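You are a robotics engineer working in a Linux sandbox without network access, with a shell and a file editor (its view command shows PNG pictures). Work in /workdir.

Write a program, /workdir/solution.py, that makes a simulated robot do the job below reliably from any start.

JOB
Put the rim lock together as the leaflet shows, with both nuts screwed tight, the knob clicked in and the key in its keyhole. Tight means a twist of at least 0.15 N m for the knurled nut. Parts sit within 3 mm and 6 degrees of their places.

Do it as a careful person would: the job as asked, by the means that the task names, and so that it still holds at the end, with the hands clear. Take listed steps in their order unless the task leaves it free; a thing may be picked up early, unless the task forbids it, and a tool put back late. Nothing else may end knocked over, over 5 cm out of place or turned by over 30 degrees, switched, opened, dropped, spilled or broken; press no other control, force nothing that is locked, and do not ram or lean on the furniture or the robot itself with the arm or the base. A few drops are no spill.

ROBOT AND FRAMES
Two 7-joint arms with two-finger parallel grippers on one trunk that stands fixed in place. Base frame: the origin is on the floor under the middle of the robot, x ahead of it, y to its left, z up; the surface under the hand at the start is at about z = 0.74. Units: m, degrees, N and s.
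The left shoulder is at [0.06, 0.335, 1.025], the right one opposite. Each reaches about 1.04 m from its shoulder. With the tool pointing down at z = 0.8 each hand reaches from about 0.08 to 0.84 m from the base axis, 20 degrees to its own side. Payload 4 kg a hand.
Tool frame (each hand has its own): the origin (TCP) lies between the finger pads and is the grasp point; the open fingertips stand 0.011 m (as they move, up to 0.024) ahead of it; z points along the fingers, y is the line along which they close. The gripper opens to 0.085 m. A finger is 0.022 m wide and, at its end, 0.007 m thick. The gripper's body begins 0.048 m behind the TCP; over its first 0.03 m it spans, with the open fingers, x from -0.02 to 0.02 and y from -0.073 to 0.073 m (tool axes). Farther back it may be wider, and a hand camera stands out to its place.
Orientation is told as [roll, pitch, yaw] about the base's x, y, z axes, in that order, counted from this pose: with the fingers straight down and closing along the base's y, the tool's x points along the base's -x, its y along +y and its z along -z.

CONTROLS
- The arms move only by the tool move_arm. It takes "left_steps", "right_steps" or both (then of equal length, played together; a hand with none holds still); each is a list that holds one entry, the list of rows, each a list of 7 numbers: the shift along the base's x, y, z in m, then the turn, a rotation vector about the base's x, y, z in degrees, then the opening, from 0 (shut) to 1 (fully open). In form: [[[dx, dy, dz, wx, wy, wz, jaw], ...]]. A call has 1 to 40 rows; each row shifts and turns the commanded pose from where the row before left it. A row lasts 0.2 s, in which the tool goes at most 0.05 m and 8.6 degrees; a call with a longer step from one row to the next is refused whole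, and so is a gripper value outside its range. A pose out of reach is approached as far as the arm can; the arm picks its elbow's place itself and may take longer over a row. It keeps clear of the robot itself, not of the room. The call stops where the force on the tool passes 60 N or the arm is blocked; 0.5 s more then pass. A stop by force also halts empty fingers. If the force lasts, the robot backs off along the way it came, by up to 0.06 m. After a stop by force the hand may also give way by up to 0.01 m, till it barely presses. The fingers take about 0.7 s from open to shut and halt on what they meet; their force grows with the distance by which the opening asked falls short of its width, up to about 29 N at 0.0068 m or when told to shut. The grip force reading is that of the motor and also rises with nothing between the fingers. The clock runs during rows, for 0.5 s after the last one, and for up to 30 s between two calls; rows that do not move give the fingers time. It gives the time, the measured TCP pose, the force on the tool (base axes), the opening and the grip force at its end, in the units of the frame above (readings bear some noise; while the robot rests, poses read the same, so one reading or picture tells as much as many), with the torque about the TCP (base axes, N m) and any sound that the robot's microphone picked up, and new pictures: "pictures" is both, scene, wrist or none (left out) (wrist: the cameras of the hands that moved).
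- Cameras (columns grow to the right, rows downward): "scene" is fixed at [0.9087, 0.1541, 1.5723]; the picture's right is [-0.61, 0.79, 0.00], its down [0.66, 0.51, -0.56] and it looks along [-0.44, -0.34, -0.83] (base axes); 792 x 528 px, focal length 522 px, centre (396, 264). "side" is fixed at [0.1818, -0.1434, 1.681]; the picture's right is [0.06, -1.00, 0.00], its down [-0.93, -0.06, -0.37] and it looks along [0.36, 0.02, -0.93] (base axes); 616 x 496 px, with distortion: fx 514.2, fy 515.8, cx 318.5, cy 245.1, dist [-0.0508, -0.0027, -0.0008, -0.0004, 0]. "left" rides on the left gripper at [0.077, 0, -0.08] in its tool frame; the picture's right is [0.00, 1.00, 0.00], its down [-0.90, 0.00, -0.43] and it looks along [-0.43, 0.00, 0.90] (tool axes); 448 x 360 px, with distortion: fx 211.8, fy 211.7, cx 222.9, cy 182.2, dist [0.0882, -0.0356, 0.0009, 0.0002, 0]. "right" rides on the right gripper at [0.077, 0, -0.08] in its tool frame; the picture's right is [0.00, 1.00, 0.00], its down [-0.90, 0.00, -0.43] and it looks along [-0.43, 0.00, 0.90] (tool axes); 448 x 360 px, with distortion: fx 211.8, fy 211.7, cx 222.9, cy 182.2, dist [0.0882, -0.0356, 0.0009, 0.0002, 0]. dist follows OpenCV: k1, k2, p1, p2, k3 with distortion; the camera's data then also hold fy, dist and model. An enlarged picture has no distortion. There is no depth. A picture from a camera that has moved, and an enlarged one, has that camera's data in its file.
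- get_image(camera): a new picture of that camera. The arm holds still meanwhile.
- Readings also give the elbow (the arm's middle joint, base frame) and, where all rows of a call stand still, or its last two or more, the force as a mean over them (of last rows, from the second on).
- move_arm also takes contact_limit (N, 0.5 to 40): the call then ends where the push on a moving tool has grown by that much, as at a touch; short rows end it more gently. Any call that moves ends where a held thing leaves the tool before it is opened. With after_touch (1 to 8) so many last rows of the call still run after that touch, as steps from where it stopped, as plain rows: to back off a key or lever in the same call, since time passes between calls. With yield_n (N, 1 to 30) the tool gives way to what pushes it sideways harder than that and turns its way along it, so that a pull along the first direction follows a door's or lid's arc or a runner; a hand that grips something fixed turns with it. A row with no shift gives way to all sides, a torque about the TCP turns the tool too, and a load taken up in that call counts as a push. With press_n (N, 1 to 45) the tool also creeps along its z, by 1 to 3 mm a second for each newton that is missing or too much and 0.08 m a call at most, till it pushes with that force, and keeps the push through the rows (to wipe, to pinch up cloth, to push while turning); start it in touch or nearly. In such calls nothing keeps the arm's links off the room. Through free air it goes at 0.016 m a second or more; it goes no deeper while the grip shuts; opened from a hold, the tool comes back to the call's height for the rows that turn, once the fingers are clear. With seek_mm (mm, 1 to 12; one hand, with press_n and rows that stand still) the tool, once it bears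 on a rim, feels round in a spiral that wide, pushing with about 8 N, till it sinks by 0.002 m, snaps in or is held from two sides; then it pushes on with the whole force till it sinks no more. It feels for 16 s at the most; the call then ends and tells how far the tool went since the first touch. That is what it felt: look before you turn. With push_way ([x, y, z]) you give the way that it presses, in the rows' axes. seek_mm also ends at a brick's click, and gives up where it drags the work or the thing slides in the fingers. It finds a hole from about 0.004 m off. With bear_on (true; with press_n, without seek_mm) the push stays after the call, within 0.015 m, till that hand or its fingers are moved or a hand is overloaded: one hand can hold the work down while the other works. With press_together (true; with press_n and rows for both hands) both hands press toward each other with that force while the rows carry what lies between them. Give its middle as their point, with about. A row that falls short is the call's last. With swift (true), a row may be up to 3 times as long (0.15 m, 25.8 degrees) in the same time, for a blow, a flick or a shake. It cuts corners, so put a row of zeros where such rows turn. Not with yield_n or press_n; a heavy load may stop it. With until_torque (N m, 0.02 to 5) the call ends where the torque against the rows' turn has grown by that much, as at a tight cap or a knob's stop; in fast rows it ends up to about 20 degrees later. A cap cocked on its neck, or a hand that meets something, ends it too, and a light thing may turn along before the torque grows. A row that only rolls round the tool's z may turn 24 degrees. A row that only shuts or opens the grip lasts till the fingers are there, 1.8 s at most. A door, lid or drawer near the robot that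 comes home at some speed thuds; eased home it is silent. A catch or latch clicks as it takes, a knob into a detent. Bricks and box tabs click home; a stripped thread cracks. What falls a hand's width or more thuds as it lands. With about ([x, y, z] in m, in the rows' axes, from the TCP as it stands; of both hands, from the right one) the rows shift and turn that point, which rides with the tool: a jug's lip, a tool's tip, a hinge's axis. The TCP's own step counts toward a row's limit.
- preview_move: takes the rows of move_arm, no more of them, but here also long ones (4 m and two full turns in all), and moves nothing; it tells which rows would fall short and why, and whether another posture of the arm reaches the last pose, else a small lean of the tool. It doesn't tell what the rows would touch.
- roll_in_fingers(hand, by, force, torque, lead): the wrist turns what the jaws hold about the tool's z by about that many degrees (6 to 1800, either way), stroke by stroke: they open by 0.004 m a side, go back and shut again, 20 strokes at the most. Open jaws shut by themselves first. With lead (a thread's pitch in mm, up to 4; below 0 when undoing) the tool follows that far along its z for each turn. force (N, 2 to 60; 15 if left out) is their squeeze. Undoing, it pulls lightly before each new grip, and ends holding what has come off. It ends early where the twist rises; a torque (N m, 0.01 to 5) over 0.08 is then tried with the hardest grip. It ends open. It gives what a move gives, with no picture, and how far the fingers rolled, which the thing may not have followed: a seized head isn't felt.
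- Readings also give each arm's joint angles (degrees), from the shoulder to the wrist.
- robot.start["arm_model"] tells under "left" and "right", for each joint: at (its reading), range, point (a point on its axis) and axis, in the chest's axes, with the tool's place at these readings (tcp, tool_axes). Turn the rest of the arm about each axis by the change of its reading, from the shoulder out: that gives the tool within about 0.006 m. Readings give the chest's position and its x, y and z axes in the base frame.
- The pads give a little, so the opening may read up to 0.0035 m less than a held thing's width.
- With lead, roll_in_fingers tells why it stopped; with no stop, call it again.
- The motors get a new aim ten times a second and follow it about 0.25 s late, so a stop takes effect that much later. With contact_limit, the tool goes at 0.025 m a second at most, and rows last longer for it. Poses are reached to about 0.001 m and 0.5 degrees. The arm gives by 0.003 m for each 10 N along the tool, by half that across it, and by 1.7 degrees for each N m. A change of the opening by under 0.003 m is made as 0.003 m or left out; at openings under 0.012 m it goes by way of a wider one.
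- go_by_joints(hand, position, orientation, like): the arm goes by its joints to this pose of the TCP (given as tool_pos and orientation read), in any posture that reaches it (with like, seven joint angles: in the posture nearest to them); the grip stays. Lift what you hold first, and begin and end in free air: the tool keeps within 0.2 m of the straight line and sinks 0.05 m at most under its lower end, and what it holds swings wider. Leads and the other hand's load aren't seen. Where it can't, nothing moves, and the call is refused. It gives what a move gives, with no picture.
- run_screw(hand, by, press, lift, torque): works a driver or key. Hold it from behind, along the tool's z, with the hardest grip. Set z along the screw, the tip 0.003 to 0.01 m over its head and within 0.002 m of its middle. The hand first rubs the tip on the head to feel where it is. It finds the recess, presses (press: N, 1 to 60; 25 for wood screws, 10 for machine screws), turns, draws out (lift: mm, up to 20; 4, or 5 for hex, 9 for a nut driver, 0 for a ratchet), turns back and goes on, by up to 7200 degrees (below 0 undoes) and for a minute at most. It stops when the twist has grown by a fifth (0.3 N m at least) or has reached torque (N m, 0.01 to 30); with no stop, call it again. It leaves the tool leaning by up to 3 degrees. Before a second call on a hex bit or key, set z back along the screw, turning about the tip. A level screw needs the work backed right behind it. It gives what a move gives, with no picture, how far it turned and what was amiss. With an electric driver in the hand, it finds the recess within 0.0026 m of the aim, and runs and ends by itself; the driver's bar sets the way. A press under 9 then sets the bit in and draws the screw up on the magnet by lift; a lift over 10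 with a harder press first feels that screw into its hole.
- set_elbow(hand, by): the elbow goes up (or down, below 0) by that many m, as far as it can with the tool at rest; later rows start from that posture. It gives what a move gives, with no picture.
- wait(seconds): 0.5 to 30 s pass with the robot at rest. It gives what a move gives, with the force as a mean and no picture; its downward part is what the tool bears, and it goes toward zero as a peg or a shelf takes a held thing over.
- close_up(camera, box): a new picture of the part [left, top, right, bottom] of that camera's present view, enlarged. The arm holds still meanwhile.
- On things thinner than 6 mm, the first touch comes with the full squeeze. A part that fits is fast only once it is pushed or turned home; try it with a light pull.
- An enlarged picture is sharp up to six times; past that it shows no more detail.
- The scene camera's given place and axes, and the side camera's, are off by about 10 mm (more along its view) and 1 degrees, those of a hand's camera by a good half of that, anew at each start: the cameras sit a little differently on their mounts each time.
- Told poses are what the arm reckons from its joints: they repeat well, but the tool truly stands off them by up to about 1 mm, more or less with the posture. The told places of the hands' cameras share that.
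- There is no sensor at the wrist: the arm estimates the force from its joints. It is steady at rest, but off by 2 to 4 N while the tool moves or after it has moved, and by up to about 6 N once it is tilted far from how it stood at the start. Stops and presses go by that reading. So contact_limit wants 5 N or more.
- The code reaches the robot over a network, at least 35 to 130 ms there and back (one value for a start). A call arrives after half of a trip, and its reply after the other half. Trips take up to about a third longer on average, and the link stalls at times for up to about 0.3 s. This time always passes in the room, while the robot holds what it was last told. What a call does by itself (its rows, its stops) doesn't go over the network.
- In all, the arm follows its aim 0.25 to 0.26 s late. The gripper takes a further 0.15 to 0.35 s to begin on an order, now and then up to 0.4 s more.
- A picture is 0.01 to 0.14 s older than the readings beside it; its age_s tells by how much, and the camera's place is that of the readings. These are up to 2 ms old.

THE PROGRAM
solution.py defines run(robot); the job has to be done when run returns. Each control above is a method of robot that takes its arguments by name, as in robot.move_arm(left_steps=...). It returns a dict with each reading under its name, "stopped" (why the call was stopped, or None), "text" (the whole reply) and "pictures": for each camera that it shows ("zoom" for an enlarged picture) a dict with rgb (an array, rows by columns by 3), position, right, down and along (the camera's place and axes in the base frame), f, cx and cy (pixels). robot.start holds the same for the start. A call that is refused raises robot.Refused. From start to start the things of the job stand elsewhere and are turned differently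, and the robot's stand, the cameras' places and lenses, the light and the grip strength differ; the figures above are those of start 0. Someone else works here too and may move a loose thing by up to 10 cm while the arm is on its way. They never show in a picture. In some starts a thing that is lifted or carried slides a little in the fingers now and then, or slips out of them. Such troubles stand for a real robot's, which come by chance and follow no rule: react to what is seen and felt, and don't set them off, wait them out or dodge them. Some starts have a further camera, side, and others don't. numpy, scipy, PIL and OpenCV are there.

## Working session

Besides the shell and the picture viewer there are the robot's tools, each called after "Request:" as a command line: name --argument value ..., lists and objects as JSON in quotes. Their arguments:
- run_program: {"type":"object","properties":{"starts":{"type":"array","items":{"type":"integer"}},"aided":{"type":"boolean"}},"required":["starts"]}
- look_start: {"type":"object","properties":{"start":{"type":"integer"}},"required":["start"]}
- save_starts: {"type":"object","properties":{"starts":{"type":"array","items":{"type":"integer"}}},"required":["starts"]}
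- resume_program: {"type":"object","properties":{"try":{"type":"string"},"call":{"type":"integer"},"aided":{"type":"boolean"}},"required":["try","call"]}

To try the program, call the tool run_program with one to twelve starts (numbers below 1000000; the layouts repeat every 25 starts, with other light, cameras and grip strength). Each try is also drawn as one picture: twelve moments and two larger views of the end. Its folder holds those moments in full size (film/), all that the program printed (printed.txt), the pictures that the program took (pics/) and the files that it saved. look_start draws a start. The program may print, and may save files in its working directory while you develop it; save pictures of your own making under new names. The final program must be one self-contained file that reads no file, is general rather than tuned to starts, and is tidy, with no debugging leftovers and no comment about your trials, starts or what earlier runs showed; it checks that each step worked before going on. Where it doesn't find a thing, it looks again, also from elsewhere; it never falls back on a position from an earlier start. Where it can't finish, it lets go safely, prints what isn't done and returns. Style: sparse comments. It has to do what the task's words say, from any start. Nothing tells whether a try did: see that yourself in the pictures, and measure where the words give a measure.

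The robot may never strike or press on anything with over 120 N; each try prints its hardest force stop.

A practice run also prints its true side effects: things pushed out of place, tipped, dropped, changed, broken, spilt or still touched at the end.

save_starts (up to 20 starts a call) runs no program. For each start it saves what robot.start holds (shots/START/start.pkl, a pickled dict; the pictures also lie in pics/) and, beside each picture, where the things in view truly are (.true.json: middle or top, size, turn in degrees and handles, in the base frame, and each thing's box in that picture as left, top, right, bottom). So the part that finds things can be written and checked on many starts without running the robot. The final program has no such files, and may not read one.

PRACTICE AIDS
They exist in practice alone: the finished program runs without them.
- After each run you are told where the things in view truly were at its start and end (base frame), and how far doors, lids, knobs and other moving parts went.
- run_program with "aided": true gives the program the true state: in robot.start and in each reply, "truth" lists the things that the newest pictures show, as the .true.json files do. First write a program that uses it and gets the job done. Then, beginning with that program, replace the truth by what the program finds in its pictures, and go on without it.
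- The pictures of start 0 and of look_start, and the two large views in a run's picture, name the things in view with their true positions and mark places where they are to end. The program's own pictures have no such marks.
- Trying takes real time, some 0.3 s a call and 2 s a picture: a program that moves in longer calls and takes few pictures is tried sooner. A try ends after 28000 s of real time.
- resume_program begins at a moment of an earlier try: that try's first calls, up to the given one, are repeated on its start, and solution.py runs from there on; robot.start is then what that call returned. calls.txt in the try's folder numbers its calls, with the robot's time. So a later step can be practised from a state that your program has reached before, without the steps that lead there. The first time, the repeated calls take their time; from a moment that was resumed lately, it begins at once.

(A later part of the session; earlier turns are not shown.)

```bash
cd /workdir; for s in 4; do echo ==== $s; grep -v -E '^ *[0-9]+ +(cal|case|slid|trim|check|board|leaflet|mounts|[0-9]+ [0-9] \[)|survey|ERR|found|misfit' runs/020_start$s/log.txt | cut -c1-200 ; done
```

```text
==== 4
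  47 == SAVE latch spring call 118 clock 81.6 147.2
  51  inspect latch spring 0.66 [0.64 0.65 0.66 0.41 0.52] [-256.28   44.45    5.2 ] moved [ 0.52 -0.13  0.77] up [-0.96  0.27 -0.01] fall -0.2 -0.0
  55 PLAN latch spring left 8.4 open 10 19 tilts 28 27 skew 0 tip [-2.16  0.41 -1.49] to [-53.8   27.11  23.95] [-0.98  0.17  0.  ]
  55  hover 0.6 [-0.08  0.24 -0.05] 0.4
  55  closed 10.0 10 [-0.23 -0.26  0.08 -0.01  0.11 -0.07]
  56  held 0.53 [-2.99  0.32  3.85] [-0.35 -0.1  -1.29]
  56    stopped: stopped in row 6 (left hand): the force on the tool changed by as much as was asked; the commanded p F [0.3 0.5 0.6]
  57  held 0.56 [ 6.96 -0.07 -3.31] [ 2.38 27.8  -0.67]
  58  held 0.64 [-0.26 -0.42 -0.02] [ 0.1  -0.86  0.15]
  58 !! Trying again: the latch spring has turned in the fingers.
  58 == SAVE latch spring call 163 clock 260.1 198.9
  72  inspect latch spring 0.51 [0.39 0.3  0.48 0.3  0.47] [-262.79  -10.64    5.1 ] moved [-2.45  0.86 -0.76] up [-0.48 -0.88 -0.  ] fall -0.3 -0.1
  82 ASIDE latch spring left 7.2 open 10 33.8 tilts 18 18 skew 40 tip [-0.29 -0.53 -7.58] to [-220.   -150.      5.19] [-0.48 -0.88  0.  ]
  82  hover 0.57 [-0.45 -0.22  0.03] 0.2
  82  closed 9.6 10 [ 0.49 -0.16 -1.1   0.11  0.13  0.01]
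  83  held 0.65 [ 1.2   0.3  -0.63] [0.73 0.54 2.41]
  83    stopped: stopped in row 9 (left hand): the force on the tool changed by as much as was asked; the commanded p F [-1.  -0.7  2.3]
  83 == SAVE latch spring call 190 clock 320.6 198.9
 101  inspect latch spring 0.61 [0.58 0.39 0.31 0.59 0.55] [-220.24 -149.93    5.19] moved [-0.27  0.32 -0.21] up [ 0.58 -0.81 -0.  ] fall 0.2 0.1
 102 PLAN latch spring left 1.3 open 10 19 tilts 0 0 skew 0 tip [-1.61  2.27 -0.  ] to [-53.8   27.14  23.87] [ 0.57 -0.82 -0.  ]
 102  hover 0.61 [-0.19  0.26  0.1 ] 0.4
 102  closed 9.6 10 [-0.02  0.01  0.97  0.09  0.01 -0.11]
 103  held 0.49 [0.15 0.22 0.03] [-0.   -0.11 -0.19]
 104  held 0.51 [-0.02  0.12 -0.01] [ 0.01 -0.28 -0.34]
 104  down False short 0.32 miss [-0.21 -0.09] F [-0.8 -0.2  1.4]
 106  seated 0.51
 106 == SAVE latch bolt call 223 clock 377.3 198.9
 107  inspect latch bolt 0.7 [0.69 0.49 0.71 0.55 0.7 ] [ 204.25 -142.01    7.86] moved [-0.46 -0.46 -0.69] up [-0.01 -0.02  1.  ] fall -0.4 -0.0
 107 PLAN latch bolt right 1.5 open 7.6 16.6 tilts 9 9 skew 0 tip [9.87 0.   3.22] to [24.55 25.05 21.5 ] [-0.  0.  1.]
 107  hover 0.71 [ 0.88 -0.19  0.11] 0.2
 107  closed 7.9 7.6 [ 0.12 -0.47 -0.53 -0.04 -0.07 -0.11]
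 107 SABOTAGE latch bolt 0.68 [ 93.1  -10.68  70.25]
 107 !! Trying again: the latch bolt slipped out of the fingers.
 107 == SAVE latch bolt call 250 clock 394.0 416.0
 113  inspect latch bolt 0.74 [0.08 0.08 0.06 0.07 0.09] [121.79   8.91  13.89] moved [ 20.49 -28.74 -25.01] up [ 0.05  1.   -0.02] fall -0.5 -0.1
 116 PASS latch bolt right 5.7 open 10.4 19.4 tilts 12 56 skew 0 tip [17.    0.81  5.2 ] to [ 239.99 -169.97   79.39] [-0.16  0.54  0.82]
 116 PASS latch bolt left 3.2 open 7.6 16.6 tilts 91 9 skew 0 tip [-34.13   0.     3.22] to [ 240.   -170.      7.32] [0. 0. 1.]
 116  hover 0.62 [ 0.08 -0.09  0.33] 0.6
 116  closed 10.8 10.4 [ 0.15  0.16 -0.18  0.09  0.06 -0.24]
 117  held 0.89 [ 0.44 -0.04 -0.02] [ 0.08  0.26 -0.06]
 117  hover 0.63 [-0.75  1.31  1.06] 2.4
 117  closed 7.9 7.6 [-0.17  0.13  0.58  0.01 -0.18 -0.01]
 118  held 0.79 [0.32 0.26 1.56] [ 1.43 -2.32  0.38]
 118    stopped: stopped in row 9 (left hand): the force on the tool changed by as much as was asked; the commanded p F [ 0.2 -0.1  2.2]
 118 == SAVE latch bolt call 307 clock 501.3 483.8
 118  inspect latch bolt 0.74 [0.75 0.75 0.71 0.34 0.36] [ 239.58 -169.45    7.59] moved [ 0.14  0.61 -0.4 ] up [0. 0. 1.] fall 0.5 0.2
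 118 PLAN latch bolt left 2.7 open 7.6 16.6 tilts 9 9 skew 0 tip [9.87 0.   3.22] to [24.55 25.05 21.5 ] [-0.  0.  1.]
 119  hover 0.76 [-0.3  -0.4   0.17] 0.3
 119  closed 7.9 7.6 [ 0.36  0.16 -0.01  0.25 -0.05 -0.04]
 119  held 0.59 [ 0.77  0.39 -1.99] [-0.5  -1.81 -0.  ]
 119    stopped: stopped in row 6 (left hand): the force on the tool changed by as much as was asked; the commanded p F [-0.5  0.2  1.3]
 119  held 0.6 [-0.06 -0.02 -0.02] [0.06 0.39 0.09]
 119    stopped: stopped in row 4 (left hand): the force on the tool changed by as much as was asked; the commanded p F [-0.7 -0.5 -0.9]
 119  down True short 8.55 miss [0.07 0.13] F [-0.7 -0.5 -0.9]
 120  held 0.6 [ 0.04 -0.02 -0.02] [0.   0.12 0.01]
 120    stopped: stopped in row 5 (left hand): the force on the tool changed by as much as was asked; the commanded p F [-1.7  0.1 -0.7]
 120  down True short 8.40 miss [0.08 0.35] F [-1.7  0.1 -0.7]
 120  held 0.61 [-0.    0.01 -0.02] [-0.04 -0.29 -0.02]
 120    stopped: stopped in row 5 (left hand): the force on the tool changed by as much as was asked; the commanded p F [-2.6  0.   0.4]
 120  down True short 9.35 miss [-0.49  1.02] F [-2.6  0.   0.4]
 120  held 0.6 [-0.01  0.02 -0.02] [ 0.01 -0.14  0.03]
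 121    stopped: stopped in row 7 (left hand): the force on the tool changed by as much as was asked; the commanded p F [-0.9  0.8  0.7]
 121  down True short 2.16 miss [ 0.24 -1.1 ] F [-0.9  0.8  0.7]
 121  seated 0.68
 126  seated 0.41
 126 == SAVE follower call 387 clock 577.8 483.8
 127  inspect follower 0.62 [0.63 0.63 0.63 0.63 0.63] [-135.63   49.42   18.72] moved [ 0.33 -0.28 -0.31] up [0.01 0.06 1.  ] fall 1.5 0.4
 128 PLAN follower left 2.1 open 17.8 26.8 tilts 12 9 skew 0 tip [-0.44  0.62 13.72] to [-24.06   6.65  21.95] [-0.  0.  1.]
 128  hover 0.63 [0.13 0.56 0.27] 0.7
 128  closed 17.5 17.8 [-0.34 -0.57 -0.01 -0.06  0.05 -0.03]
 128 SABOTAGE follower 0.94 [-35.36  12.24  70.76]
 128 !! Trying again: the follower slipped out of the fingers.
 128 == SAVE follower call 407 clock 619.4 483.8
 136  inspect follower 0.56 [0.14 0.13 0.14 0.15 0.12] [-19.95 -15.62  25.08] moved [-27.45 -15.21 -10.29] up [ 0.  0. -1.] fall 1.8 0.4
 154 PASS follower left 5.1 open 17.8 26.8 tilts 0 94 skew 0 tip [0. 0. 8.] to [ 239.98 -129.93  179.21] [0.07 1.   0.07]
 154 PASS follower right 1.5 open 17.8 26.8 tilts 171 9 skew 0 tip [-0.38 -0.66 13.72] to [ 240.   -130.     10.46] [0. 0. 1.]
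 155  hover 0.56 [-0.23  0.26  0.38] 1.0
 155  closed 17.3 17.8 [-0.3   0.25  0.69 -0.06  0.01  0.06]
 155  held 0.62 [ 1.23  0.24 -1.8 ] [ 0.31  0.52 -0.54]
 155  hover 0.81 [ 0.2  -3.35  0.29] 1.1
 155  closed 17.5 17.8 [-0.16  0.18  0.26 -0.1  -0.08  0.1 ]
 155  held 0.75 [0.43 0.13 0.15] [-0.03 -0.26 -0.12]
 155    stopped: stopped in row 9 (right hand): the force on the tool changed by as much as was asked; the commanded  F [-1.1 -1.6  0.6]
 155 == SAVE follower call 447 clock 709.1 727.4
 156  inspect follower 0.77 [0.78 0.52 0.78 0.78 0.63] [ 240.03 -131.27   10.71] moved [-1.24  0.08 -0.95] up [0.01 0.01 1.  ] fall 0.8 0.2
 156 PLAN follower right 2.0 open 17.8 26.8 tilts 18 18 skew 0 tip [ 0.22 -4.24  9.4 ] to [-24.06   6.65  21.95] [-0.  0.  1.]
 157  hover 0.82 [0.07 0.4  0.3 ] 0.6
 157  closed 17.5 17.8 [-0.28  0.56 -0.16  0.17  0.14 -0.09]
 157  held 0.81 [0.29 0.13 0.03] [-0.03 -0.69 -0.07]
 157  held 0.81 [ 0.03  0.04 -0.02] [ 0.06 -0.12  0.33]
 157    stopped: stopped in row 9 (right hand): the force on the tool changed by as much as was asked; the commanded  F [ 0.7 -1.2  0.5]
 157  down True short 0.73 miss [ 0.11 -0.01] F [ 0.7 -1.2  0.5]
 158  seated 0.79
 158 == SAVE dead bolt call 483 clock 709.1 768.9
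 158  inspect dead bolt 0.65 [0.65 0.65 0.65 0.58 0.66] [192.62 114.69   7.26] moved [ 0.4  -0.38  0.99] up [ 0.01 -0.    1.  ] fall -1.0 -0.3
 159 PLAN dead bolt right 3.4 open 19.6 28.6 tilts 0 0 skew 0 tip [30.    0.    1.15] to [ 33.05 -24.    21.5 ] [-0.  0.  1.]
 159  hover 0.75 [ 0.09  0.32 -0.06] 0.2
 159  closed 19.9 19.6 [-0.26 -0.08  1.15  0.   -0.14  0.17]
 159  held 0.77 [0.58 0.22 0.09] [0.04 1.12 0.05]
 160  held 0.8 [-0.04  0.03  0.04] [-0.06  0.03 -0.05]
 160  down False short 0.69 miss [ 0.24 -0.16] F [-0.6 -1.7  5. ]
 160  seated 0.83
 160 == SAVE brass lever call 522 clock 709.1 821.0
 161  inspect brass lever 0.83 [0.83 0.84 0.83 0.83 0.84] [-190.33  -38.41   19.11] moved [ 0.26  0.17 -0.21] up [-0.   -0.01  1.  ] fall 0.3 0.1
 161 PLAN brass lever right 2.6 open 19.8 28.8 tilts 0 0 skew 0 tip [22.  0. -1.] to [ 13.5 -24.   23.8] [-0.  0.  1.]
 161  hover 0.81 [0.03 0.29 0.15] 0.2
 161  closed 18.7 19.8 [ 0.47 -0.1   1.23 -0.24 -0.01 -0.03]
 161 SABOTAGE brass lever 0.3 [-134.72  -22.74   63.54]
 161 !! Trying again: the brass lever slipped out of the fingers.
 161 == SAVE brass lever call 543 clock 709.1 851.5
 162  inspect brass lever 0.81 [0.37 0.8  0.81 0.81 0.34] [-138.36  -23.24    9.8 ] moved [-0.07  3.85 -3.56] up [-0. -0.  1.] fall 0.8 0.2
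 162 PLAN brass lever right 3.5 open 19.8 28.8 tilts 0 0 skew 0 tip [22.   0.   0.6] to [ 13.5 -24.   23.8] [-0.  0.  1.]
 162  hover 0.87 [ 0.31 -0.    0.25] 0.3
 163  closed 18.7 19.8 [ 0.27 -0.07  0.4  -0.02  0.11  0.06]
 163  held 0.81 [ 0.27 -0.41 -0.02] [ 0.03 -0.2   0.15]
 163  held 0.82 [-0.04 -0.04 -0.01] [-0.02 -0.34 -0.12]
 163  down False short -0.26 miss [-0.07 -0.13] F [ 1.  -0.6 -0.3]
 163  seated 0.82
 163 == SAVE blued lever call 581 clock 709.1 897.2
 164  inspect blued lever 0.73 [0.73 0.73 0.73 0.73 0.43] [-190.39   -0.16   18.96] moved [ 0.66  0.19 -0.34] up [-0. -0.  1.] fall 0.0 -0.0
 164 PLAN blued lever right 2.6 open 19.8 28.8 tilts 0 0 skew 0 tip [22.  0. -1.] to [ 13.5 -24.   27.8] [-0.  0.  1.]
 164  hover 0.83 [0.02 0.07 0.24] 0.2
 164  closed 18.7 19.8 [0.22 0.4  0.82 0.28 0.07 0.19]
 164 SABOTAGE blued lever 0.28 [-137.17    6.71   62.11]
 165 !! Trying again: the blued lever slipped out of the fingers.
 165 == SAVE blued lever call 602 clock 709.1 925.9
 166  inspect blued lever 0.75 [0.24 0.24 0.25 0.25 0.2 ] [-145.02    7.13   13.46] moved [ 0.33  8.39 -1.35] up [-0.  0.  1.] fall 0.5 0.1
 166 PLAN blued lever right 3.3 open 19.8 28.8 tilts 0 0 skew 0 tip [22.   0.   0.6] to [ 13.5 -24.   27.8] [-0.  0.  1.]
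 166  hover 0.86 [-0.16  0.21  0.31] 0.4
 166  closed 19.2 19.8 [ 0.2  -0.47  0.13  0.09 -0.08  0.21]
 167  held 0.71 [ 0.77  0.71 -1.25] [-0.11  1.46 -0.1 ]
 167  held 0.7 [0.   0.02 0.03] [ 0.06 -1.47 -0.15]
 167  down False short 0.21 miss [0.15 0.1 ] F [ 1.  -0.7  1.6]
 167  seated 0.81
 172  seated 0.52
 173  seated 0.73
 174  seated 0.6
 174 == SAVE lock cover call 661 clock 709.1 995.3
 175  inspect lock cover 0.82 [0.81 0.81 0.82 0.28 0.82] [ -89.63 -153.85    7.24] moved [-0.34 -0.23 -0.57] up [-0.  0.  1.] fall -0.2 -0.0
 175 PLAN lock cover right 0.4 open 26 35 tilts 0 0 skew 0 tip [-24.    2.    3.2] to [-0.  0. 43.] [-0.  0.  1.]
 175  hover 0.74 [ 0.14 -0.17 -0.02] 0.1
 175  closed 26.0 26 [ 0.43 -0.12  0.83  0.06  0.18 -0.19]
 175 SABOTAGE lock cover 0.07 [ -85.76 -145.18   59.72]
 175 !! Trying again: the lock cover slipped out of the fingers.
 175 == SAVE lock cover call 693 clock 709.1 1024.2
 176  inspect lock cover 0.8 [0.8  0.8  0.56 0.8  0.8 ] [ -86.49 -144.9     7.38] moved [ 0.17  0.44 -2.13] up [ 0. -0.  1.] fall -0.5 -0.2
 177 PLAN lock cover right 0.7 open 26 35 tilts 0 0 skew 0 tip [-24.    2.    3.2] to [-0.  0. 43.] [-0.  0.  1.]
 177  hover 0.71 [0.58 0.29 0.07] 0.3
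 177  closed 25.2 26 [ 0.37  0.01  0.39  0.13  0.14 -0.15]
 178  held 0.72 [-3.26  0.77  0.47] [-0.36 -0.15 -6.91]
 178  held 0.76 [ 0.02  0.01 -0.05] [-0.04  0.08 -0.1 ]
 178    stopped: stopped in row 8 (right hand): the force on the tool changed by as much as was asked; the commanded  F [ 1.5 -1.5 -1.5]
 178  down True short 0.44 miss [ 0.63 -0.37] F [ 1.5 -1.5 -1.5]
 179  seated 0.72
 179 == SAVE knurled nut call 762 clock 709.1 1075.1
 180  inspect knurled nut 0.73 [0.72 0.72 0.72 0.57 0.72] [  53.14 -116.04    6.88] moved [ 0.12 -0.02 -0.36] up [ 0.01 -0.    1.  ] fall 0.3 0.1
 180 PLAN knurled nut right 0.2 open 25.2 34.2 tilts 1 0 skew 0 tip [-0.   0.   3.5] to [-58.   -34.    44.45] [-0.  0.  1.]
 180  hover 0.78 [-0.49  0.13  0.05] 0.2
 180  closed 23.2 25.2 [-0.94  0.35  0.95  0.08  0.03  0.1 ]
 180 SABOTAGE knurled nut 0.79 [-30.49 -46.03  81.94]
 180 !! Trying again: the knurled nut slipped out of the fingers.
 180 == SAVE knurled nut call 785 clock 709.1 1112.9
 185  inspect knurled nut 0.69 [0.13 0.1  0.13 0.14 0.11] [-13.88 -46.74  50.71] moved [ -0.41 -17.14   4.9 ] up [ 1.   -0.01 -0.01] fall 0.2 0.1
 211 PASS knurled nut right 5.4 open 14.0 23.0 tilts 0 40 skew 0 tip [-5.94  0.05 -6.9 ] to [ -20.01 -129.97   73.91] [ 0.76 -0.44  0.48]
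 211 PASS knurled nut left 1.9 open 25.2 34.2 tilts 82 9 skew 0 tip [-8.15  2.18  9.22] to [ -20.   -130.      6.72] [0. 0. 1.]
 211  hover 0.76 [-0.17 -0.39  0.14] 0.2
 211    stopped: stopped in row 10 (right hand): the force on the tool changed by as much as was asked; the commanded F [-0.2 -0.2  0.9]
 211    short 8.039300054334772
 211 !! Trying again: the fingers met something on the way to the knurled nut.
 211 == SAVE knurled nut call 798 clock 709.1 1158.5
 212  inspect knurled nut 0.65 [0.64 0.64 0.65 0.64 0.63] [-13.92 -46.96  50.59] moved [-0.05  0.42 -0.26] up [ 0.97 -0.23 -0.  ] fall -0.2 -0.0
 233 PASS knurled nut right 5.4 open 14.0 23.0 tilts 0 73 skew 0 tip [-5.84  1.35 -6.9 ] to [ -20.01 -129.96  114.58] [ 0.26 -0.2   0.94]
 233 PASS knurled nut left 1.9 open 25.2 34.2 tilts 99 9 skew 0 tip [ 8.15 -2.18  9.22] to [ -20.   -130.      6.72] [0. 0. 1.]
 233  hover 0.6 [0.17 0.64 0.06] 0.2
 233  closed 12.7 14.0 [ 0.83 -0.07  0.87  0.11  0.02 -0.03]
 233  held 0.65 [ 1.91  0.15 -1.8 ] [ 0.1  -1.01  0.08]
 233  hover 0.71 [-0.82  3.27  1.17] 1.0
 233  closed 23.2 25.2 [-0.05 -0.13 -0.33 -0.05  0.12 -0.16]
 233  held 0.79 [-0.15  0.17 -0.06] [-0.13 -0.19  0.03]
 233 == SAVE knurled nut call 839 clock 1250.1 1234.5
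 234  inspect knurled nut 0.69 [0.69 0.69 0.69 0.69 0.69] [ -20.11 -129.92    6.78] moved [ 0.5  -0.08 -0.14] up [-0.01  0.    1.  ] fall 0.0 0.0
 234 PLAN knurled nut left 0.2 open 25.2 34.2 tilts 0 0 skew 0 tip [0.  0.  3.5] to [-58.   -34.    44.45] [-0. -0.  1.]
 234  hover 0.63 [-0.05  0.06  0.22] 0.4
 234  closed 24.8 25.2 [-0.2  -0.4   0.42  0.02 -0.01 -0.09]
 235  held 0.79 [-0.39  0.28 -0.03] [ 0.28 -0.12  0.01]
 235  held 0.81 [-0.03 -0.03 -0.02] [ 0.21 -0.1   0.02]
 235    stopped: stopped in row 7 (left hand): the force on the tool changed by as much as was asked; the commanded p F [0.9 1.  1.8]
 235  down True short 5.75 miss [0.03 0.07] F [0.9 1.  1.8]
 235    roll 1800 None [523.1 -31.5 809. ] 37.199999999999996 [-0.4  1.4  0.5] ['clock: 1348.1', 'fingers rolled: 1030.0', 'strokes: 6']
 235    height 4.351517184669196
 235    roll 1800 None [523.2 -31.3 807.4] 35.2 [-0.8  0.2  0.4] ['clock: 1419.7', 'fingers rolled: 910.0', 'strokes: 6']
 235    height 2.752179104727248
 235    roll 1800 the twist at the wrist rose to the torque asked for [523.2 -32.  806.8] 35.2 [-1.6  0.5  0.1] ['clock: 1457.9', 'fingers rolled: 259.0', 'strokes: 4', 'stopped: the twist at the wris
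 235    height 2.1540192429255756
 235  seated 0.75
 235 == SAVE knurled nut call 874 clock 1462.2 1234.5
 236  inspect knurled nut 0.76 [0.77 0.76 0.76 0.76 0.76] [ 130.   -111.18    6.83] moved [ 0.35 -0.68  0.09] up [ 0. -0.  1.] fall 0.2 0.1
 236 PLAN knurled nut right 0.7 open 25.2 34.2 tilts 0 0 skew 0 tip [ 0.  -0.   3.5] to [58.    2.   44.45] [0. 0. 1.]
 236  hover 0.8 [0.52 0.1  0.04] 0.2
 236  closed 24.8 25.2 [ 0.19 -0.06  0.69 -0.12  0.01 -0.12]
 236 SABOTAGE knurled nut 0.86 [ 67.73 -11.5   84.93]
 236 !! Trying again: the knurled nut slipped out of the fingers.
 236 == SAVE knurled nut call 901 clock 1483.2 1506.8
 237  inspect knurled nut 0.75 [0.76 0.76 0.76 0.76 0.76] [ 66.91 -11.44  44.72] moved [ 0.14  0.62 -2.95] up [ 0.   -0.01  1.  ] fall 0.8 0.1
 237 PLAN knurled nut right 0.4 open 25.2 34.2 tilts 1 0 skew 0 tip [-0.  -0.   3.5] to [58.    2.   44.45] [0. 0. 1.]
 238  hover 0.69 [-0.28 -0.04  0.09] 0.1
 238  closed 24.8 25.2 [ 0.17 -0.51  0.27  0.06 -0.08  0.06]
 238  held 0.86 [-0.27  0.17 -0.03] [ 0.38  0.28 -0.01]
 238  held 0.86 [ 0.07 -0.06  0.02] [0.36 0.49 0.01]
 238    stopped: stopped in row 6 (right hand): the force on the tool changed by as much as was asked; the commanded  F [ 1.6 -1.2 -0.4]
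 238  down True short 6.33 miss [0.05 0.36] F [ 1.6 -1.2 -0.4]
 238    roll 1800 None [ 559.2 -147.7  810. ] 37.199999999999996 [ 1.4 -1.1 -1.4] ['clock: 1600.5', 'fingers rolled: 930.0', 'strokes: 6']
 238    height 5.153903809915206
 238    roll 1800 None [ 560.1 -147.9  807.3] 35.2 [ 1.8 -1.3  0.2] ['clock: 1671.8', 'fingers rolled: 900.0', 'strokes: 6']
 238    height 2.454595659290626
 238    roll 1800 the twist at the wrist rose to the torque asked for [ 559.3 -147.7  805.9] 35.2 [ 1.2 -1.5 -0.3] ['clock: 1711.4', 'fingers rolled: 336.0', 'strokes: 4', 'stopped: the twist at the w
 238    height 1.057425696887826
 238  seated 0.77
 238 == SAVE door knob call 939 clock 1483.2 1715.6
 240  inspect door knob 0.65 [0.61 0.64 0.62 0.64 0.62] [-16.64 131.15  15.32] moved [ 0.32 -0.02 -0.59] up [0.94 0.19 0.3 ] fall -0.2 -0.1
 240 PLAN door knob right 4.7 open 44.0 53.0 tilts 37 36 skew 0 tip [-6.67 -1.35 48.35] to [-24.   2.  56.] [ 0. -0.  1.]
 240  hover 0.63 [ 0.57  0.11 -0.05] 0.5
 240  closed 42.4 44.0 [-0.46 -0.47  0.16 -0.02  0.13 -0.13]
 240 SABOTAGE door knob 0.77 [-13.4  -10.56 102.41]
 240 !! Trying again: the door knob slipped out of the fingers.
 240 == SAVE door knob call 967 clock 1483.2 1759.8
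 245  inspect door knob 0.3 [0.08 0.09 0.09 0.08 0.07] [ 2.28  0.96 14.08] moved [ 11.46 -15.52 -72.22] up [0.97 0.02 0.26] fall -40.3 -40.3
 250  inspect door knob 0.62 [0.61 0.6  0.4  0.49 0.62] [-125.3    86.01   15.36] moved [ 0.71  0.89 -1.5 ] up [0.63 0.72 0.29] fall -1.0 -0.3
 250 PLAN door knob right 5.7 open 44.0 53.0 tilts 29 45 skew 0 tip [-6.27 -6.03 49.5 ] to [-24.   2.  56.] [-0.  0.  1.]
 250  hover 0.64 [ 0.21 -0.04 -0.08] 0.1
 250  closed 43.2 44.0 [ 0.77 -1.04 -0.42  0.24  0.11  0.16]
 251  held 0.81 [0.44 0.21 0.13] [-2.96 -0.37 -3.  ]
 251  held 0.83 [0.   0.01 0.02] [-0.11 -0.11 -0.17]
 251    stopped: stopped in row 18 (right hand): the force on the tool changed by as much as was asked; the commanded F [ 0.4 -2.   1. ]
 251  down True short 2.34 miss [0.03 0.55] F [ 0.4 -2.   1. ]
 251    stopped: stopped in row 17 (right hand): the force on the tool changed by as much as was asked; the commanded F [ 2.2 -0.4  0.2]
 251    SOUND 1049 heard: snap
 251    press None [-3.5 -4.5 27.1] [ 1.46  0.42 -1.2 ] ['clock: 1848.3', 'heard: snap']
 252  seated 0.6
 252 == SAVE door key call 1053 clock 1483.2 1852.1
 256  inspect door key 0.59 [0.57 0.45 0.21 0.33 0.25] [193.43  25.97  44.03] moved [0.1  0.14 0.9 ] up [ 0.08 -0.    1.  ] fall -23.6 -23.6
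 256 PLAN door key right 0.7 open 4.3 13.3 tilts 4 9 skew 0 tip [-1.15  0.   52.62] to [16.   -1.   47.67] [-0.  0.  1.]
 256  hover 0.68 [-0.09 -0.08  0.11] 0.4
 256  closed 4.3 4.3 [-0.34 -0.87 -0.2   0.04 -0.09  0.  ]
 256 SABOTAGE door key 0.06 [181.29  25.44  84.9 ]
 256 !! Trying again: the door key slipped out of the fingers.
 256 == SAVE door key call 1074 clock 1483.2 1881.9
 261  inspect door key 0.46 [0.15 0.14 0.13 0.16 0.11] [199.74  38.37  35.11] moved [ 12.94 -18.44 -32.43] up [-0.39 -0.92  0.04] fall -1.1 -0.2
 265 PASS door key right 4.3 open 6 15 tilts 5 31 skew 0 tip [ 1.14  2.13 29.  ] to [ 219.99 -149.97   76.45] [-0.64 -0.63  0.44]
 265 PASS door key left 1.8 open 4.3 13.3 tilts 78 23 skew 0 tip [ 5.49  0.   55.89] to [193.04  25.52  43.29] [-0.07  0.    1.  ]
 265  hover 0.47 [ 0.14 -0.24 -0.21] 0.9
 265  closed 6.0 6 [-0.74  0.92 -0.33  0.09 -0.17  0.  ]
 265  held 0.44 [ 0.81 -0.67 -0.92] [ 0.93 -2.54  6.02]
 265  hover 0.41 [-0.24 -0.01  0.57] 6.7
 265  closed 4.8 4.3 [ 0.48 -1.17  0.85 -0.31  0.11 -0.14]
 266  held 0.44 [ 0.59 -0.33  0.01] [ 0.24  2.01 -0.22]
 266    stopped: stopped in row 10 (left hand): the force on the tool changed by as much as was asked; the commanded  F [-1.4 -0.3  2. ]
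 266 == SAVE door key call 1124 clock 1968.3 1949.3
 269  inspect door key 0.34 [0.16 0.08 0.15 0.12 0.15] [167.54  26.69  34.16] moved [  0.67  25.15 -29.82] up [-0.42 -0.89  0.2 ] fall -9.2 -9.2
 279  inspect door key 0.42 [0.18 0.18 0.26 0.15 0.2 ] [170.6   22.93  24.94] moved [ -2.37   3.31 -11.7 ] up [-0.33  0.94  0.09] fall -17.2 -17.2
 293  inspect door key 0.55 [0.54 0.4  0.53 0.54 0.55] [167.67  26.87  17.07] moved [ 3.3 -0.9 -4.1] up [-0.26  0.92  0.29] fall -28.0 -28.0
 300 ASIDE door key right 10.4 open 6 65.1 tilts 37 19 skew 40 tip [-0.07  0.8  38.24] to [ 220.   -150.      4.31] [-0.  1.  0.]
 300  hover 0.14 [ 3.67  0.55 -0.11] 1.5
 300 !! Trying again: the door key is not where it was.
 300 == SAVE door key call 1219 clock 1983.6 2072.3
 306  inspect door key 0.62 [0.36 0.3  0.26 0.29 0.62] [167.57  26.31  16.22] moved [-4.23 -0.46 -0.74] up [-0.49  0.83  0.27] fall -30.4 -30.4
 324 !! Trying again: there is no way to grip the door key.
 324 == SAVE door key call 1225 clock 1983.6 2080.0
 328  inspect door key 0.42 [0.36 0.38 0.36 0.42 0.4 ] [167.22  26.34  14.88] moved [ 0.03  0.35 -1.34] up [-0.28  0.9   0.34] fall -31.9 -31.9
 340  inspect door key 0.34 [0.23 0.17 0.16 0.2  0.25] [193.66  25.83  32.94] moved [  0.09 -28.31 -24.2 ] up [-0.15 -0.93 -0.34] fall -7.4 -7.4
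 370  inspect door key 0.45 [0.45 0.15 0.14 0.27 0.35] [-10.98   1.62  25.48] moved [ 1.48 -0.43 -0.84] up [-0.    1.    0.06] fall -69.9 -69.9
 383 !! Trying again: there is no way to grip the door key.
 383 == SAVE door key call 1313 clock 1983.6 2197.3
 389  inspect door key 0.62 [0.62 0.   0.16 0.49 0.  ] [-11.49   8.    26.04] moved [6.38 0.51 0.56] up [0.03 1.   0.08] fall -68.7 -68.7
 401 !! Trying again: there is no way to grip the door key.
 401 == SAVE door key call 1319 clock 1983.6 2224.5
 405  inspect door key 0.57 [0.57 0.18 0.15 0.43 0.39] [-8.56  8.59 25.12] moved [ 0.59 -2.93 -0.92] up [0.06 0.98 0.19] fall -68.6 -68.6
 414 !! Trying again: there is no way to grip the door key.
 414 == SAVE door key call 1325 clock 1983.6 2249.6
 417  inspect door key 0.42 [0.42 0.23 0.   0.   0.  ] [-9.62  6.94 24.92] moved [-1.64  1.06 -0.2 ] up [0.04 0.99 0.14] fall -69.4 -69.4
 429  inspect door key 0.33 [0.22 0.16 0.19 0.27 0.25] [194.51  26.28  34.13] moved [  1.2  -34.53  -2.21] up [ 0.01 -0.95 -0.32] fall -5.2 -5.2
 456  inspect door key 0.17 [0.1  0.1  0.1  0.07 0.14] [216.96  53.61  12.09] moved [ 17.04  -1.67 -45.82] up [ 0.16 -0.94 -0.28] fall -2.9 -0.3
 469  inspect door key 0.33 [0.33 0.25 0.25 0.31 0.29] [-114.11   10.37    2.06] moved [-0.01  0.98 -2.05] up [-0.02  1.    0.02] fall -13.3 -13.3
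 497  inspect door key 0.3 [0.2  0.23 0.18 0.23 0.3 ] [159.65  18.77  12.12] moved [ 3.14  1.03 -0.48] up [-0.46 -0.76 -0.46] fall -46.5 -46.5
 497 == SAVE door key call 1496 clock 1983.6 2433.7
 516  inspect door key 0.32 [0.22 0.15 0.21 0.21 0.2 ] [161.58  25.97  37.87] moved [-0.73 17.93 -7.92] up [0.04 0.   1.  ] fall -5.7 -5.7
 535  inspect door key 0.31 [0.31 0.23 0.19 0.2  0.29] [165.64  24.73  19.18] moved [ 1.74 -1.72 -1.54] up [-0.01 -0.99 -0.13] fall -26.2 -26.2
 560  inspect door key 0.32 [0.23 0.27 0.16 0.23 0.28] [193.34  25.83  32.57] moved [ -1.74  -5.22 -19.92] up [-0.06 -0.93 -0.36] fall -7.6 -7.6
 581  inspect door key 0.32 [0.32 0.21 0.18 0.31 0.31] [224.39  11.61   4.01] moved [ 0.56 -0.53 -1.03] up [-0.02  1.   -0.08] fall -32.2 -32.2
 581 == SAVE door key call 1713 clock 1983.6 2637.2
 581 !! Giving up: the door key could not be put in its place.
 581 !! Not in place: door key.
```

```bash
cd /workdir; for s in 6; do echo ==== $s; grep -v -E '^ *[0-9]+ +(cal|case|slid|trim|check|board|leaflet|mounts|[0-9]+ [0-9] \[)|survey|misfit' runs/020_start$s/log.txt | cut -c1-200 | head -70; done; ls runs/020_start6 | head -30; ls runs/020_start4 | grep -v -E '^[sv][0-9]'
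```

```text
==== 6
  19  found lock cover 0.66 [-198.04 -155.82    7.09] up [ 0.   -0.01  1.  ]
  23  found latch bolt 0.64 [ 23.74 116.41   7.45] up [0.   0.01 1.  ]
  27  found dead bolt 0.72 [ -39.39 -169.91    6.42] up [ 0.03 -0.    1.  ]
  32  found door knob 0.64 [212.54 117.6   12.16] up [ 0.92 -0.24  0.3 ]
  35  found knurled nut 0.71 [ 158.15 -171.64    6.94] up [ 0.   -0.02  1.  ]
  39  found knurled nut 0.6 [-104.27  107.81    5.8 ] up [ 0.01 -0.    1.  ]
  52  found latch spring 0.48 [-179.42 -129.3    16.29] up [0.07 0.01 1.  ]
  56  found follower 0.65 [ 113.4  -143.53   10.16] up [0.01 0.01 1.  ]
  56 == SAVE latch spring call 121 clock 145.7 134.2
  68  inspect latch spring 0.22 [0.1  0.12 0.11 0.11 0.15] [-176.64 -128.46    1.19] moved [  0.83  -2.78 -15.09] up [-0.46  0.89  0.03] fall -6.8 -6.8
  68       [v007 inspect latch spring] ERR [-240.93  -70.78   -3.95] tilt 88/0 yaw -22/104
  68       [v008 inspect latch spring] ERR [-240.93  -70.78   -3.95] tilt 88/0 yaw -22/104
  87  found latch spring 0.31 [-160.8  -134.2    14.16] up [-0.05 -0.07  1.  ]
 108  inspect latch spring 0.25 [0.16 0.2  0.15 0.17 0.14] [-168.08 -131.86    2.97] moved [  2.37   7.27 -11.19] up [ 0.95 -0.31 -0.04] fall -5.4 -5.4
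 108       [v011 inspect latch spring] ERR [-244.36  -79.33   -2.17] tilt 92/0 yaw -16/104
 108       [v012 inspect latch spring] ERR [-244.36  -79.33   -2.17] tilt 92/0 yaw -16/104
 130  found latch spring 0.45 [-248.74  113.71    4.58] up [-0.01 -1.   -0.  ]
 150  inspect latch spring 0.63 [0.59 0.45 0.45 0.58 0.58] [-248.24  114.03    5.07] moved [ 0.32 -0.5   0.49] up [-0.95 -0.32  0.  ] fall 0.0 0.0
 150       [v019 inspect latch spring] ERR [ 1.79  0.07 -0.04] tilt 90/0 yaw 14/104
 150       [v020 inspect latch spring] ERR [ 1.79  0.07 -0.04] tilt 90/0 yaw 14/104
 151 PLAN latch spring left 1.2 open 10 19 tilts 0 1 skew 0 tip [ 2.63  0.88 -0.  ] to [-53.8   27.08  23.95] [-0.94 -0.34 -0.  ]
 151  hover 0.61 [-0.08  0.33  0.07] 0.2
 151       [v021 hover latch spring] ERR [1.7  0.39 0.04] tilt 90/0 yaw 14/104
 151  closed 10.0 10 [-0.16  0.25  0.61  0.1   0.2   0.14]
 152  held 0.59 [-0.3   0.59 -0.02] [ 0.03 -0.07  0.16]
 152       [v022 held latch spring] ERR tool [-0.44  0.79 -0.15] tilt 90/0 yaw -1/90
 152  held 0.53 [ 0.07  0.03 -0.01] [0.01 0.41 0.01]
 152       [v023 held latch spring] ERR tool [-0.28  1.36  0.46] tilt 90/0 yaw 1/90
 152  down False short 0.21 miss [ 0.52 -0.32] F [ 0.  -0.4  0.7]
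 155       [v024 seated latch spring] ERR [ 0.05 -1.82 -0.63] tilt 90/15 yaw -0/90
 155  seated 0.6
 155 == SAVE latch bolt call 236 clock 355.3 134.2
 155  inspect latch bolt 0.68 [0.6  0.51 0.67 0.37 0.38] [ 23.59 117.54   7.56] moved [ 0.27  0.02 -0.22] up [-0.01  0.02  1.  ] fall 0.0 0.0
 155       [v025 inspect latch bolt] ERR [ 1.45 -0.78  0.48] tilt 1/0 yaw 90/91
 155       [v026 inspect latch bolt] ERR [ 1.45 -0.78  0.48] tilt 1/0 yaw 90/91
 155 PLAN latch bolt left 2.0 open 7.6 16.6 tilts 1 0 skew 0 tip [8.  0.  1.5] to [24.55 25.05 21.5 ] [0. 0. 1.]
 156  hover 0.72 [-0.07  0.7   0.15] 0.5
 156       [v027 hover latch bolt] ERR [ 1.38 -0.08  0.63] tilt 1/0 yaw 90/91
 156  closed 8.1 7.6 [ 0.19  0.49  0.99 -0.07 -0.35 -0.21]
 156 SABOTAGE latch bolt 0.88 [35.43 36.18 74.17]
 156 !! Trying again: the latch bolt slipped out of the fingers.
 156 == SAVE latch bolt call 260 clock 393.0 134.2
 160  inspect latch bolt 0.12 [0.08 0.1  0.11 0.07 0.12] [22.85 58.01 32.64] moved [ 21.74  12.83 -15.84] up [ 0.01  1.   -0.  ] fall 0.0 0.0
 160       [v028 inspect latch bolt] ERR [-23.08  -2.85   6.55] tilt 90/94 yaw -169/12
 160       [v029 inspect latch bolt] ERR [-23.08  -2.85   6.55] tilt 90/94 yaw -169/12
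 170  found latch bolt 0.32 [18.78 87.14  6.28] up [-0.05  0.13  0.99]
 174  inspect latch bolt 0.23 [0.21 0.21 0.16 0.23 0.19] [14.46 86.53  5.78] moved [-0.6   4.33 -0.5 ] up [0.21 0.23 0.95] fall -31.0 -31.0
 174       [v032 inspect latch bolt] ERR [  5.46   5.45 -20.31] tilt 18/94 yaw 6/12
 174       [v033 inspect latch bolt] ERR [  5.46   5.45 -20.31] tilt 18/94 yaw 6/12
 200  found latch bolt 0.22 [21.01 83.95 13.34] up [-0.14  0.99 -0.04]
 206  inspect latch bolt 0.35 [0.31 0.29 0.33 0.29 0.35] [20.56 84.01 13.84] moved [0.06 0.45 0.5 ] up [-0.37  0.93 -0.04] fall -11.8 -11.8
 206       [v040 inspect latch bolt] ERR [  2.92  -0.64 -12.25] tilt 92/94 yaw 11/12
 206       [v041 inspect latch bolt] ERR [  2.92  -0.64 -12.25] tilt 92/94 yaw 11/12
 217  found latch bolt 0.22 [19.93 82.22 10.58] up [ 0.14  0.99 -0.04]
 247  found latch bolt 0.28 [ -43.84 -123.55   11.21] up [0.01 0.99 0.15]
 251  inspect latch bolt 0.08 [0.19 0.15 0.16 0.15 0.18] [ -41.85 -124.45   12.35] moved [-0.91 -1.98  1.14] up [-0.    0.97  0.26] fall -0.1 0.0
 251       [v050 inspect latch bolt] ERR [-205.34   62.42  -13.78] tilt 75/94 yaw 90/12
 251       [v051 inspect latch bolt] ERR [-205.34   62.42  -13.78] tilt 75/94 yaw 90/12
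 251 !! Trying again: the latch bolt was not found.
 251 == SAVE latch bolt call 442 clock 587.5 544.5
 281  found latch bolt 0.11 [162.   164.17   7.28] up [-0.01  0.01 -1.  ]
 307  found latch bolt 0.27 [221.84 157.98  37.06] up [ 0.15 -0.28 -0.95]
 311  inspect latch bolt 0.15 [0.21 0.2  0.22 0.22 0.17] [202.07 159.77  16.92] moved [  1.85  19.75 -20.15] up [0.   1.   0.01] fall 0.0 0.0
 311       [v064 inspect latch bolt] ERR [  78.12 -182.39   -9.14] tilt 89/94 yaw -90/12
 311       [v065 inspect latch bolt] ERR [  78.12 -182.39   -9.14] tilt 89/94 yaw -90/12
 340  found latch bolt 0.15 [21.9  82.99 11.24] up [-0.13  0.99  0.04]
 368  found latch bolt 0.25 [24.71 68.92 27.84] up [-0.12  0.99  0.1 ]
 373  inspect latch bolt 0.28 [0.25 0.2  0.24 0.17 0.25] [19.37 73.98 33.28] moved [5.07 5.32 5.44] up [-0.37 -0.93 -0.02] fall -0.6 -0.1
 373       [v078 inspect latch bolt] ERR [-7.11  0.58  7.2 ] tilt 91/94 yaw 11/12
 373       [v079 inspect latch bolt] ERR [-7.11  0.58  7.2 ] tilt 91/94 yaw 11/12
calls.txt
film
film.png
log.txt
pics
printed.txt
s0121.pkl
s0236.pkl
s0260.pkl
s0442.pkl
s0654.pkl
s0866.pkl
s1079.pkl
s1283.pkl
s1486.pkl
s1680.pkl
s1874.pkl
solution.py
v001.pkl
v002.pkl
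v003.pkl
v004.pkl
v005.pkl
v006.pkl
v007.pkl
v008.pkl
v009.pkl
v010.pkl
v011.pkl
v012.pkl
calls.txt
film
film.png
log.txt
pics
printed.txt
solution.py
```

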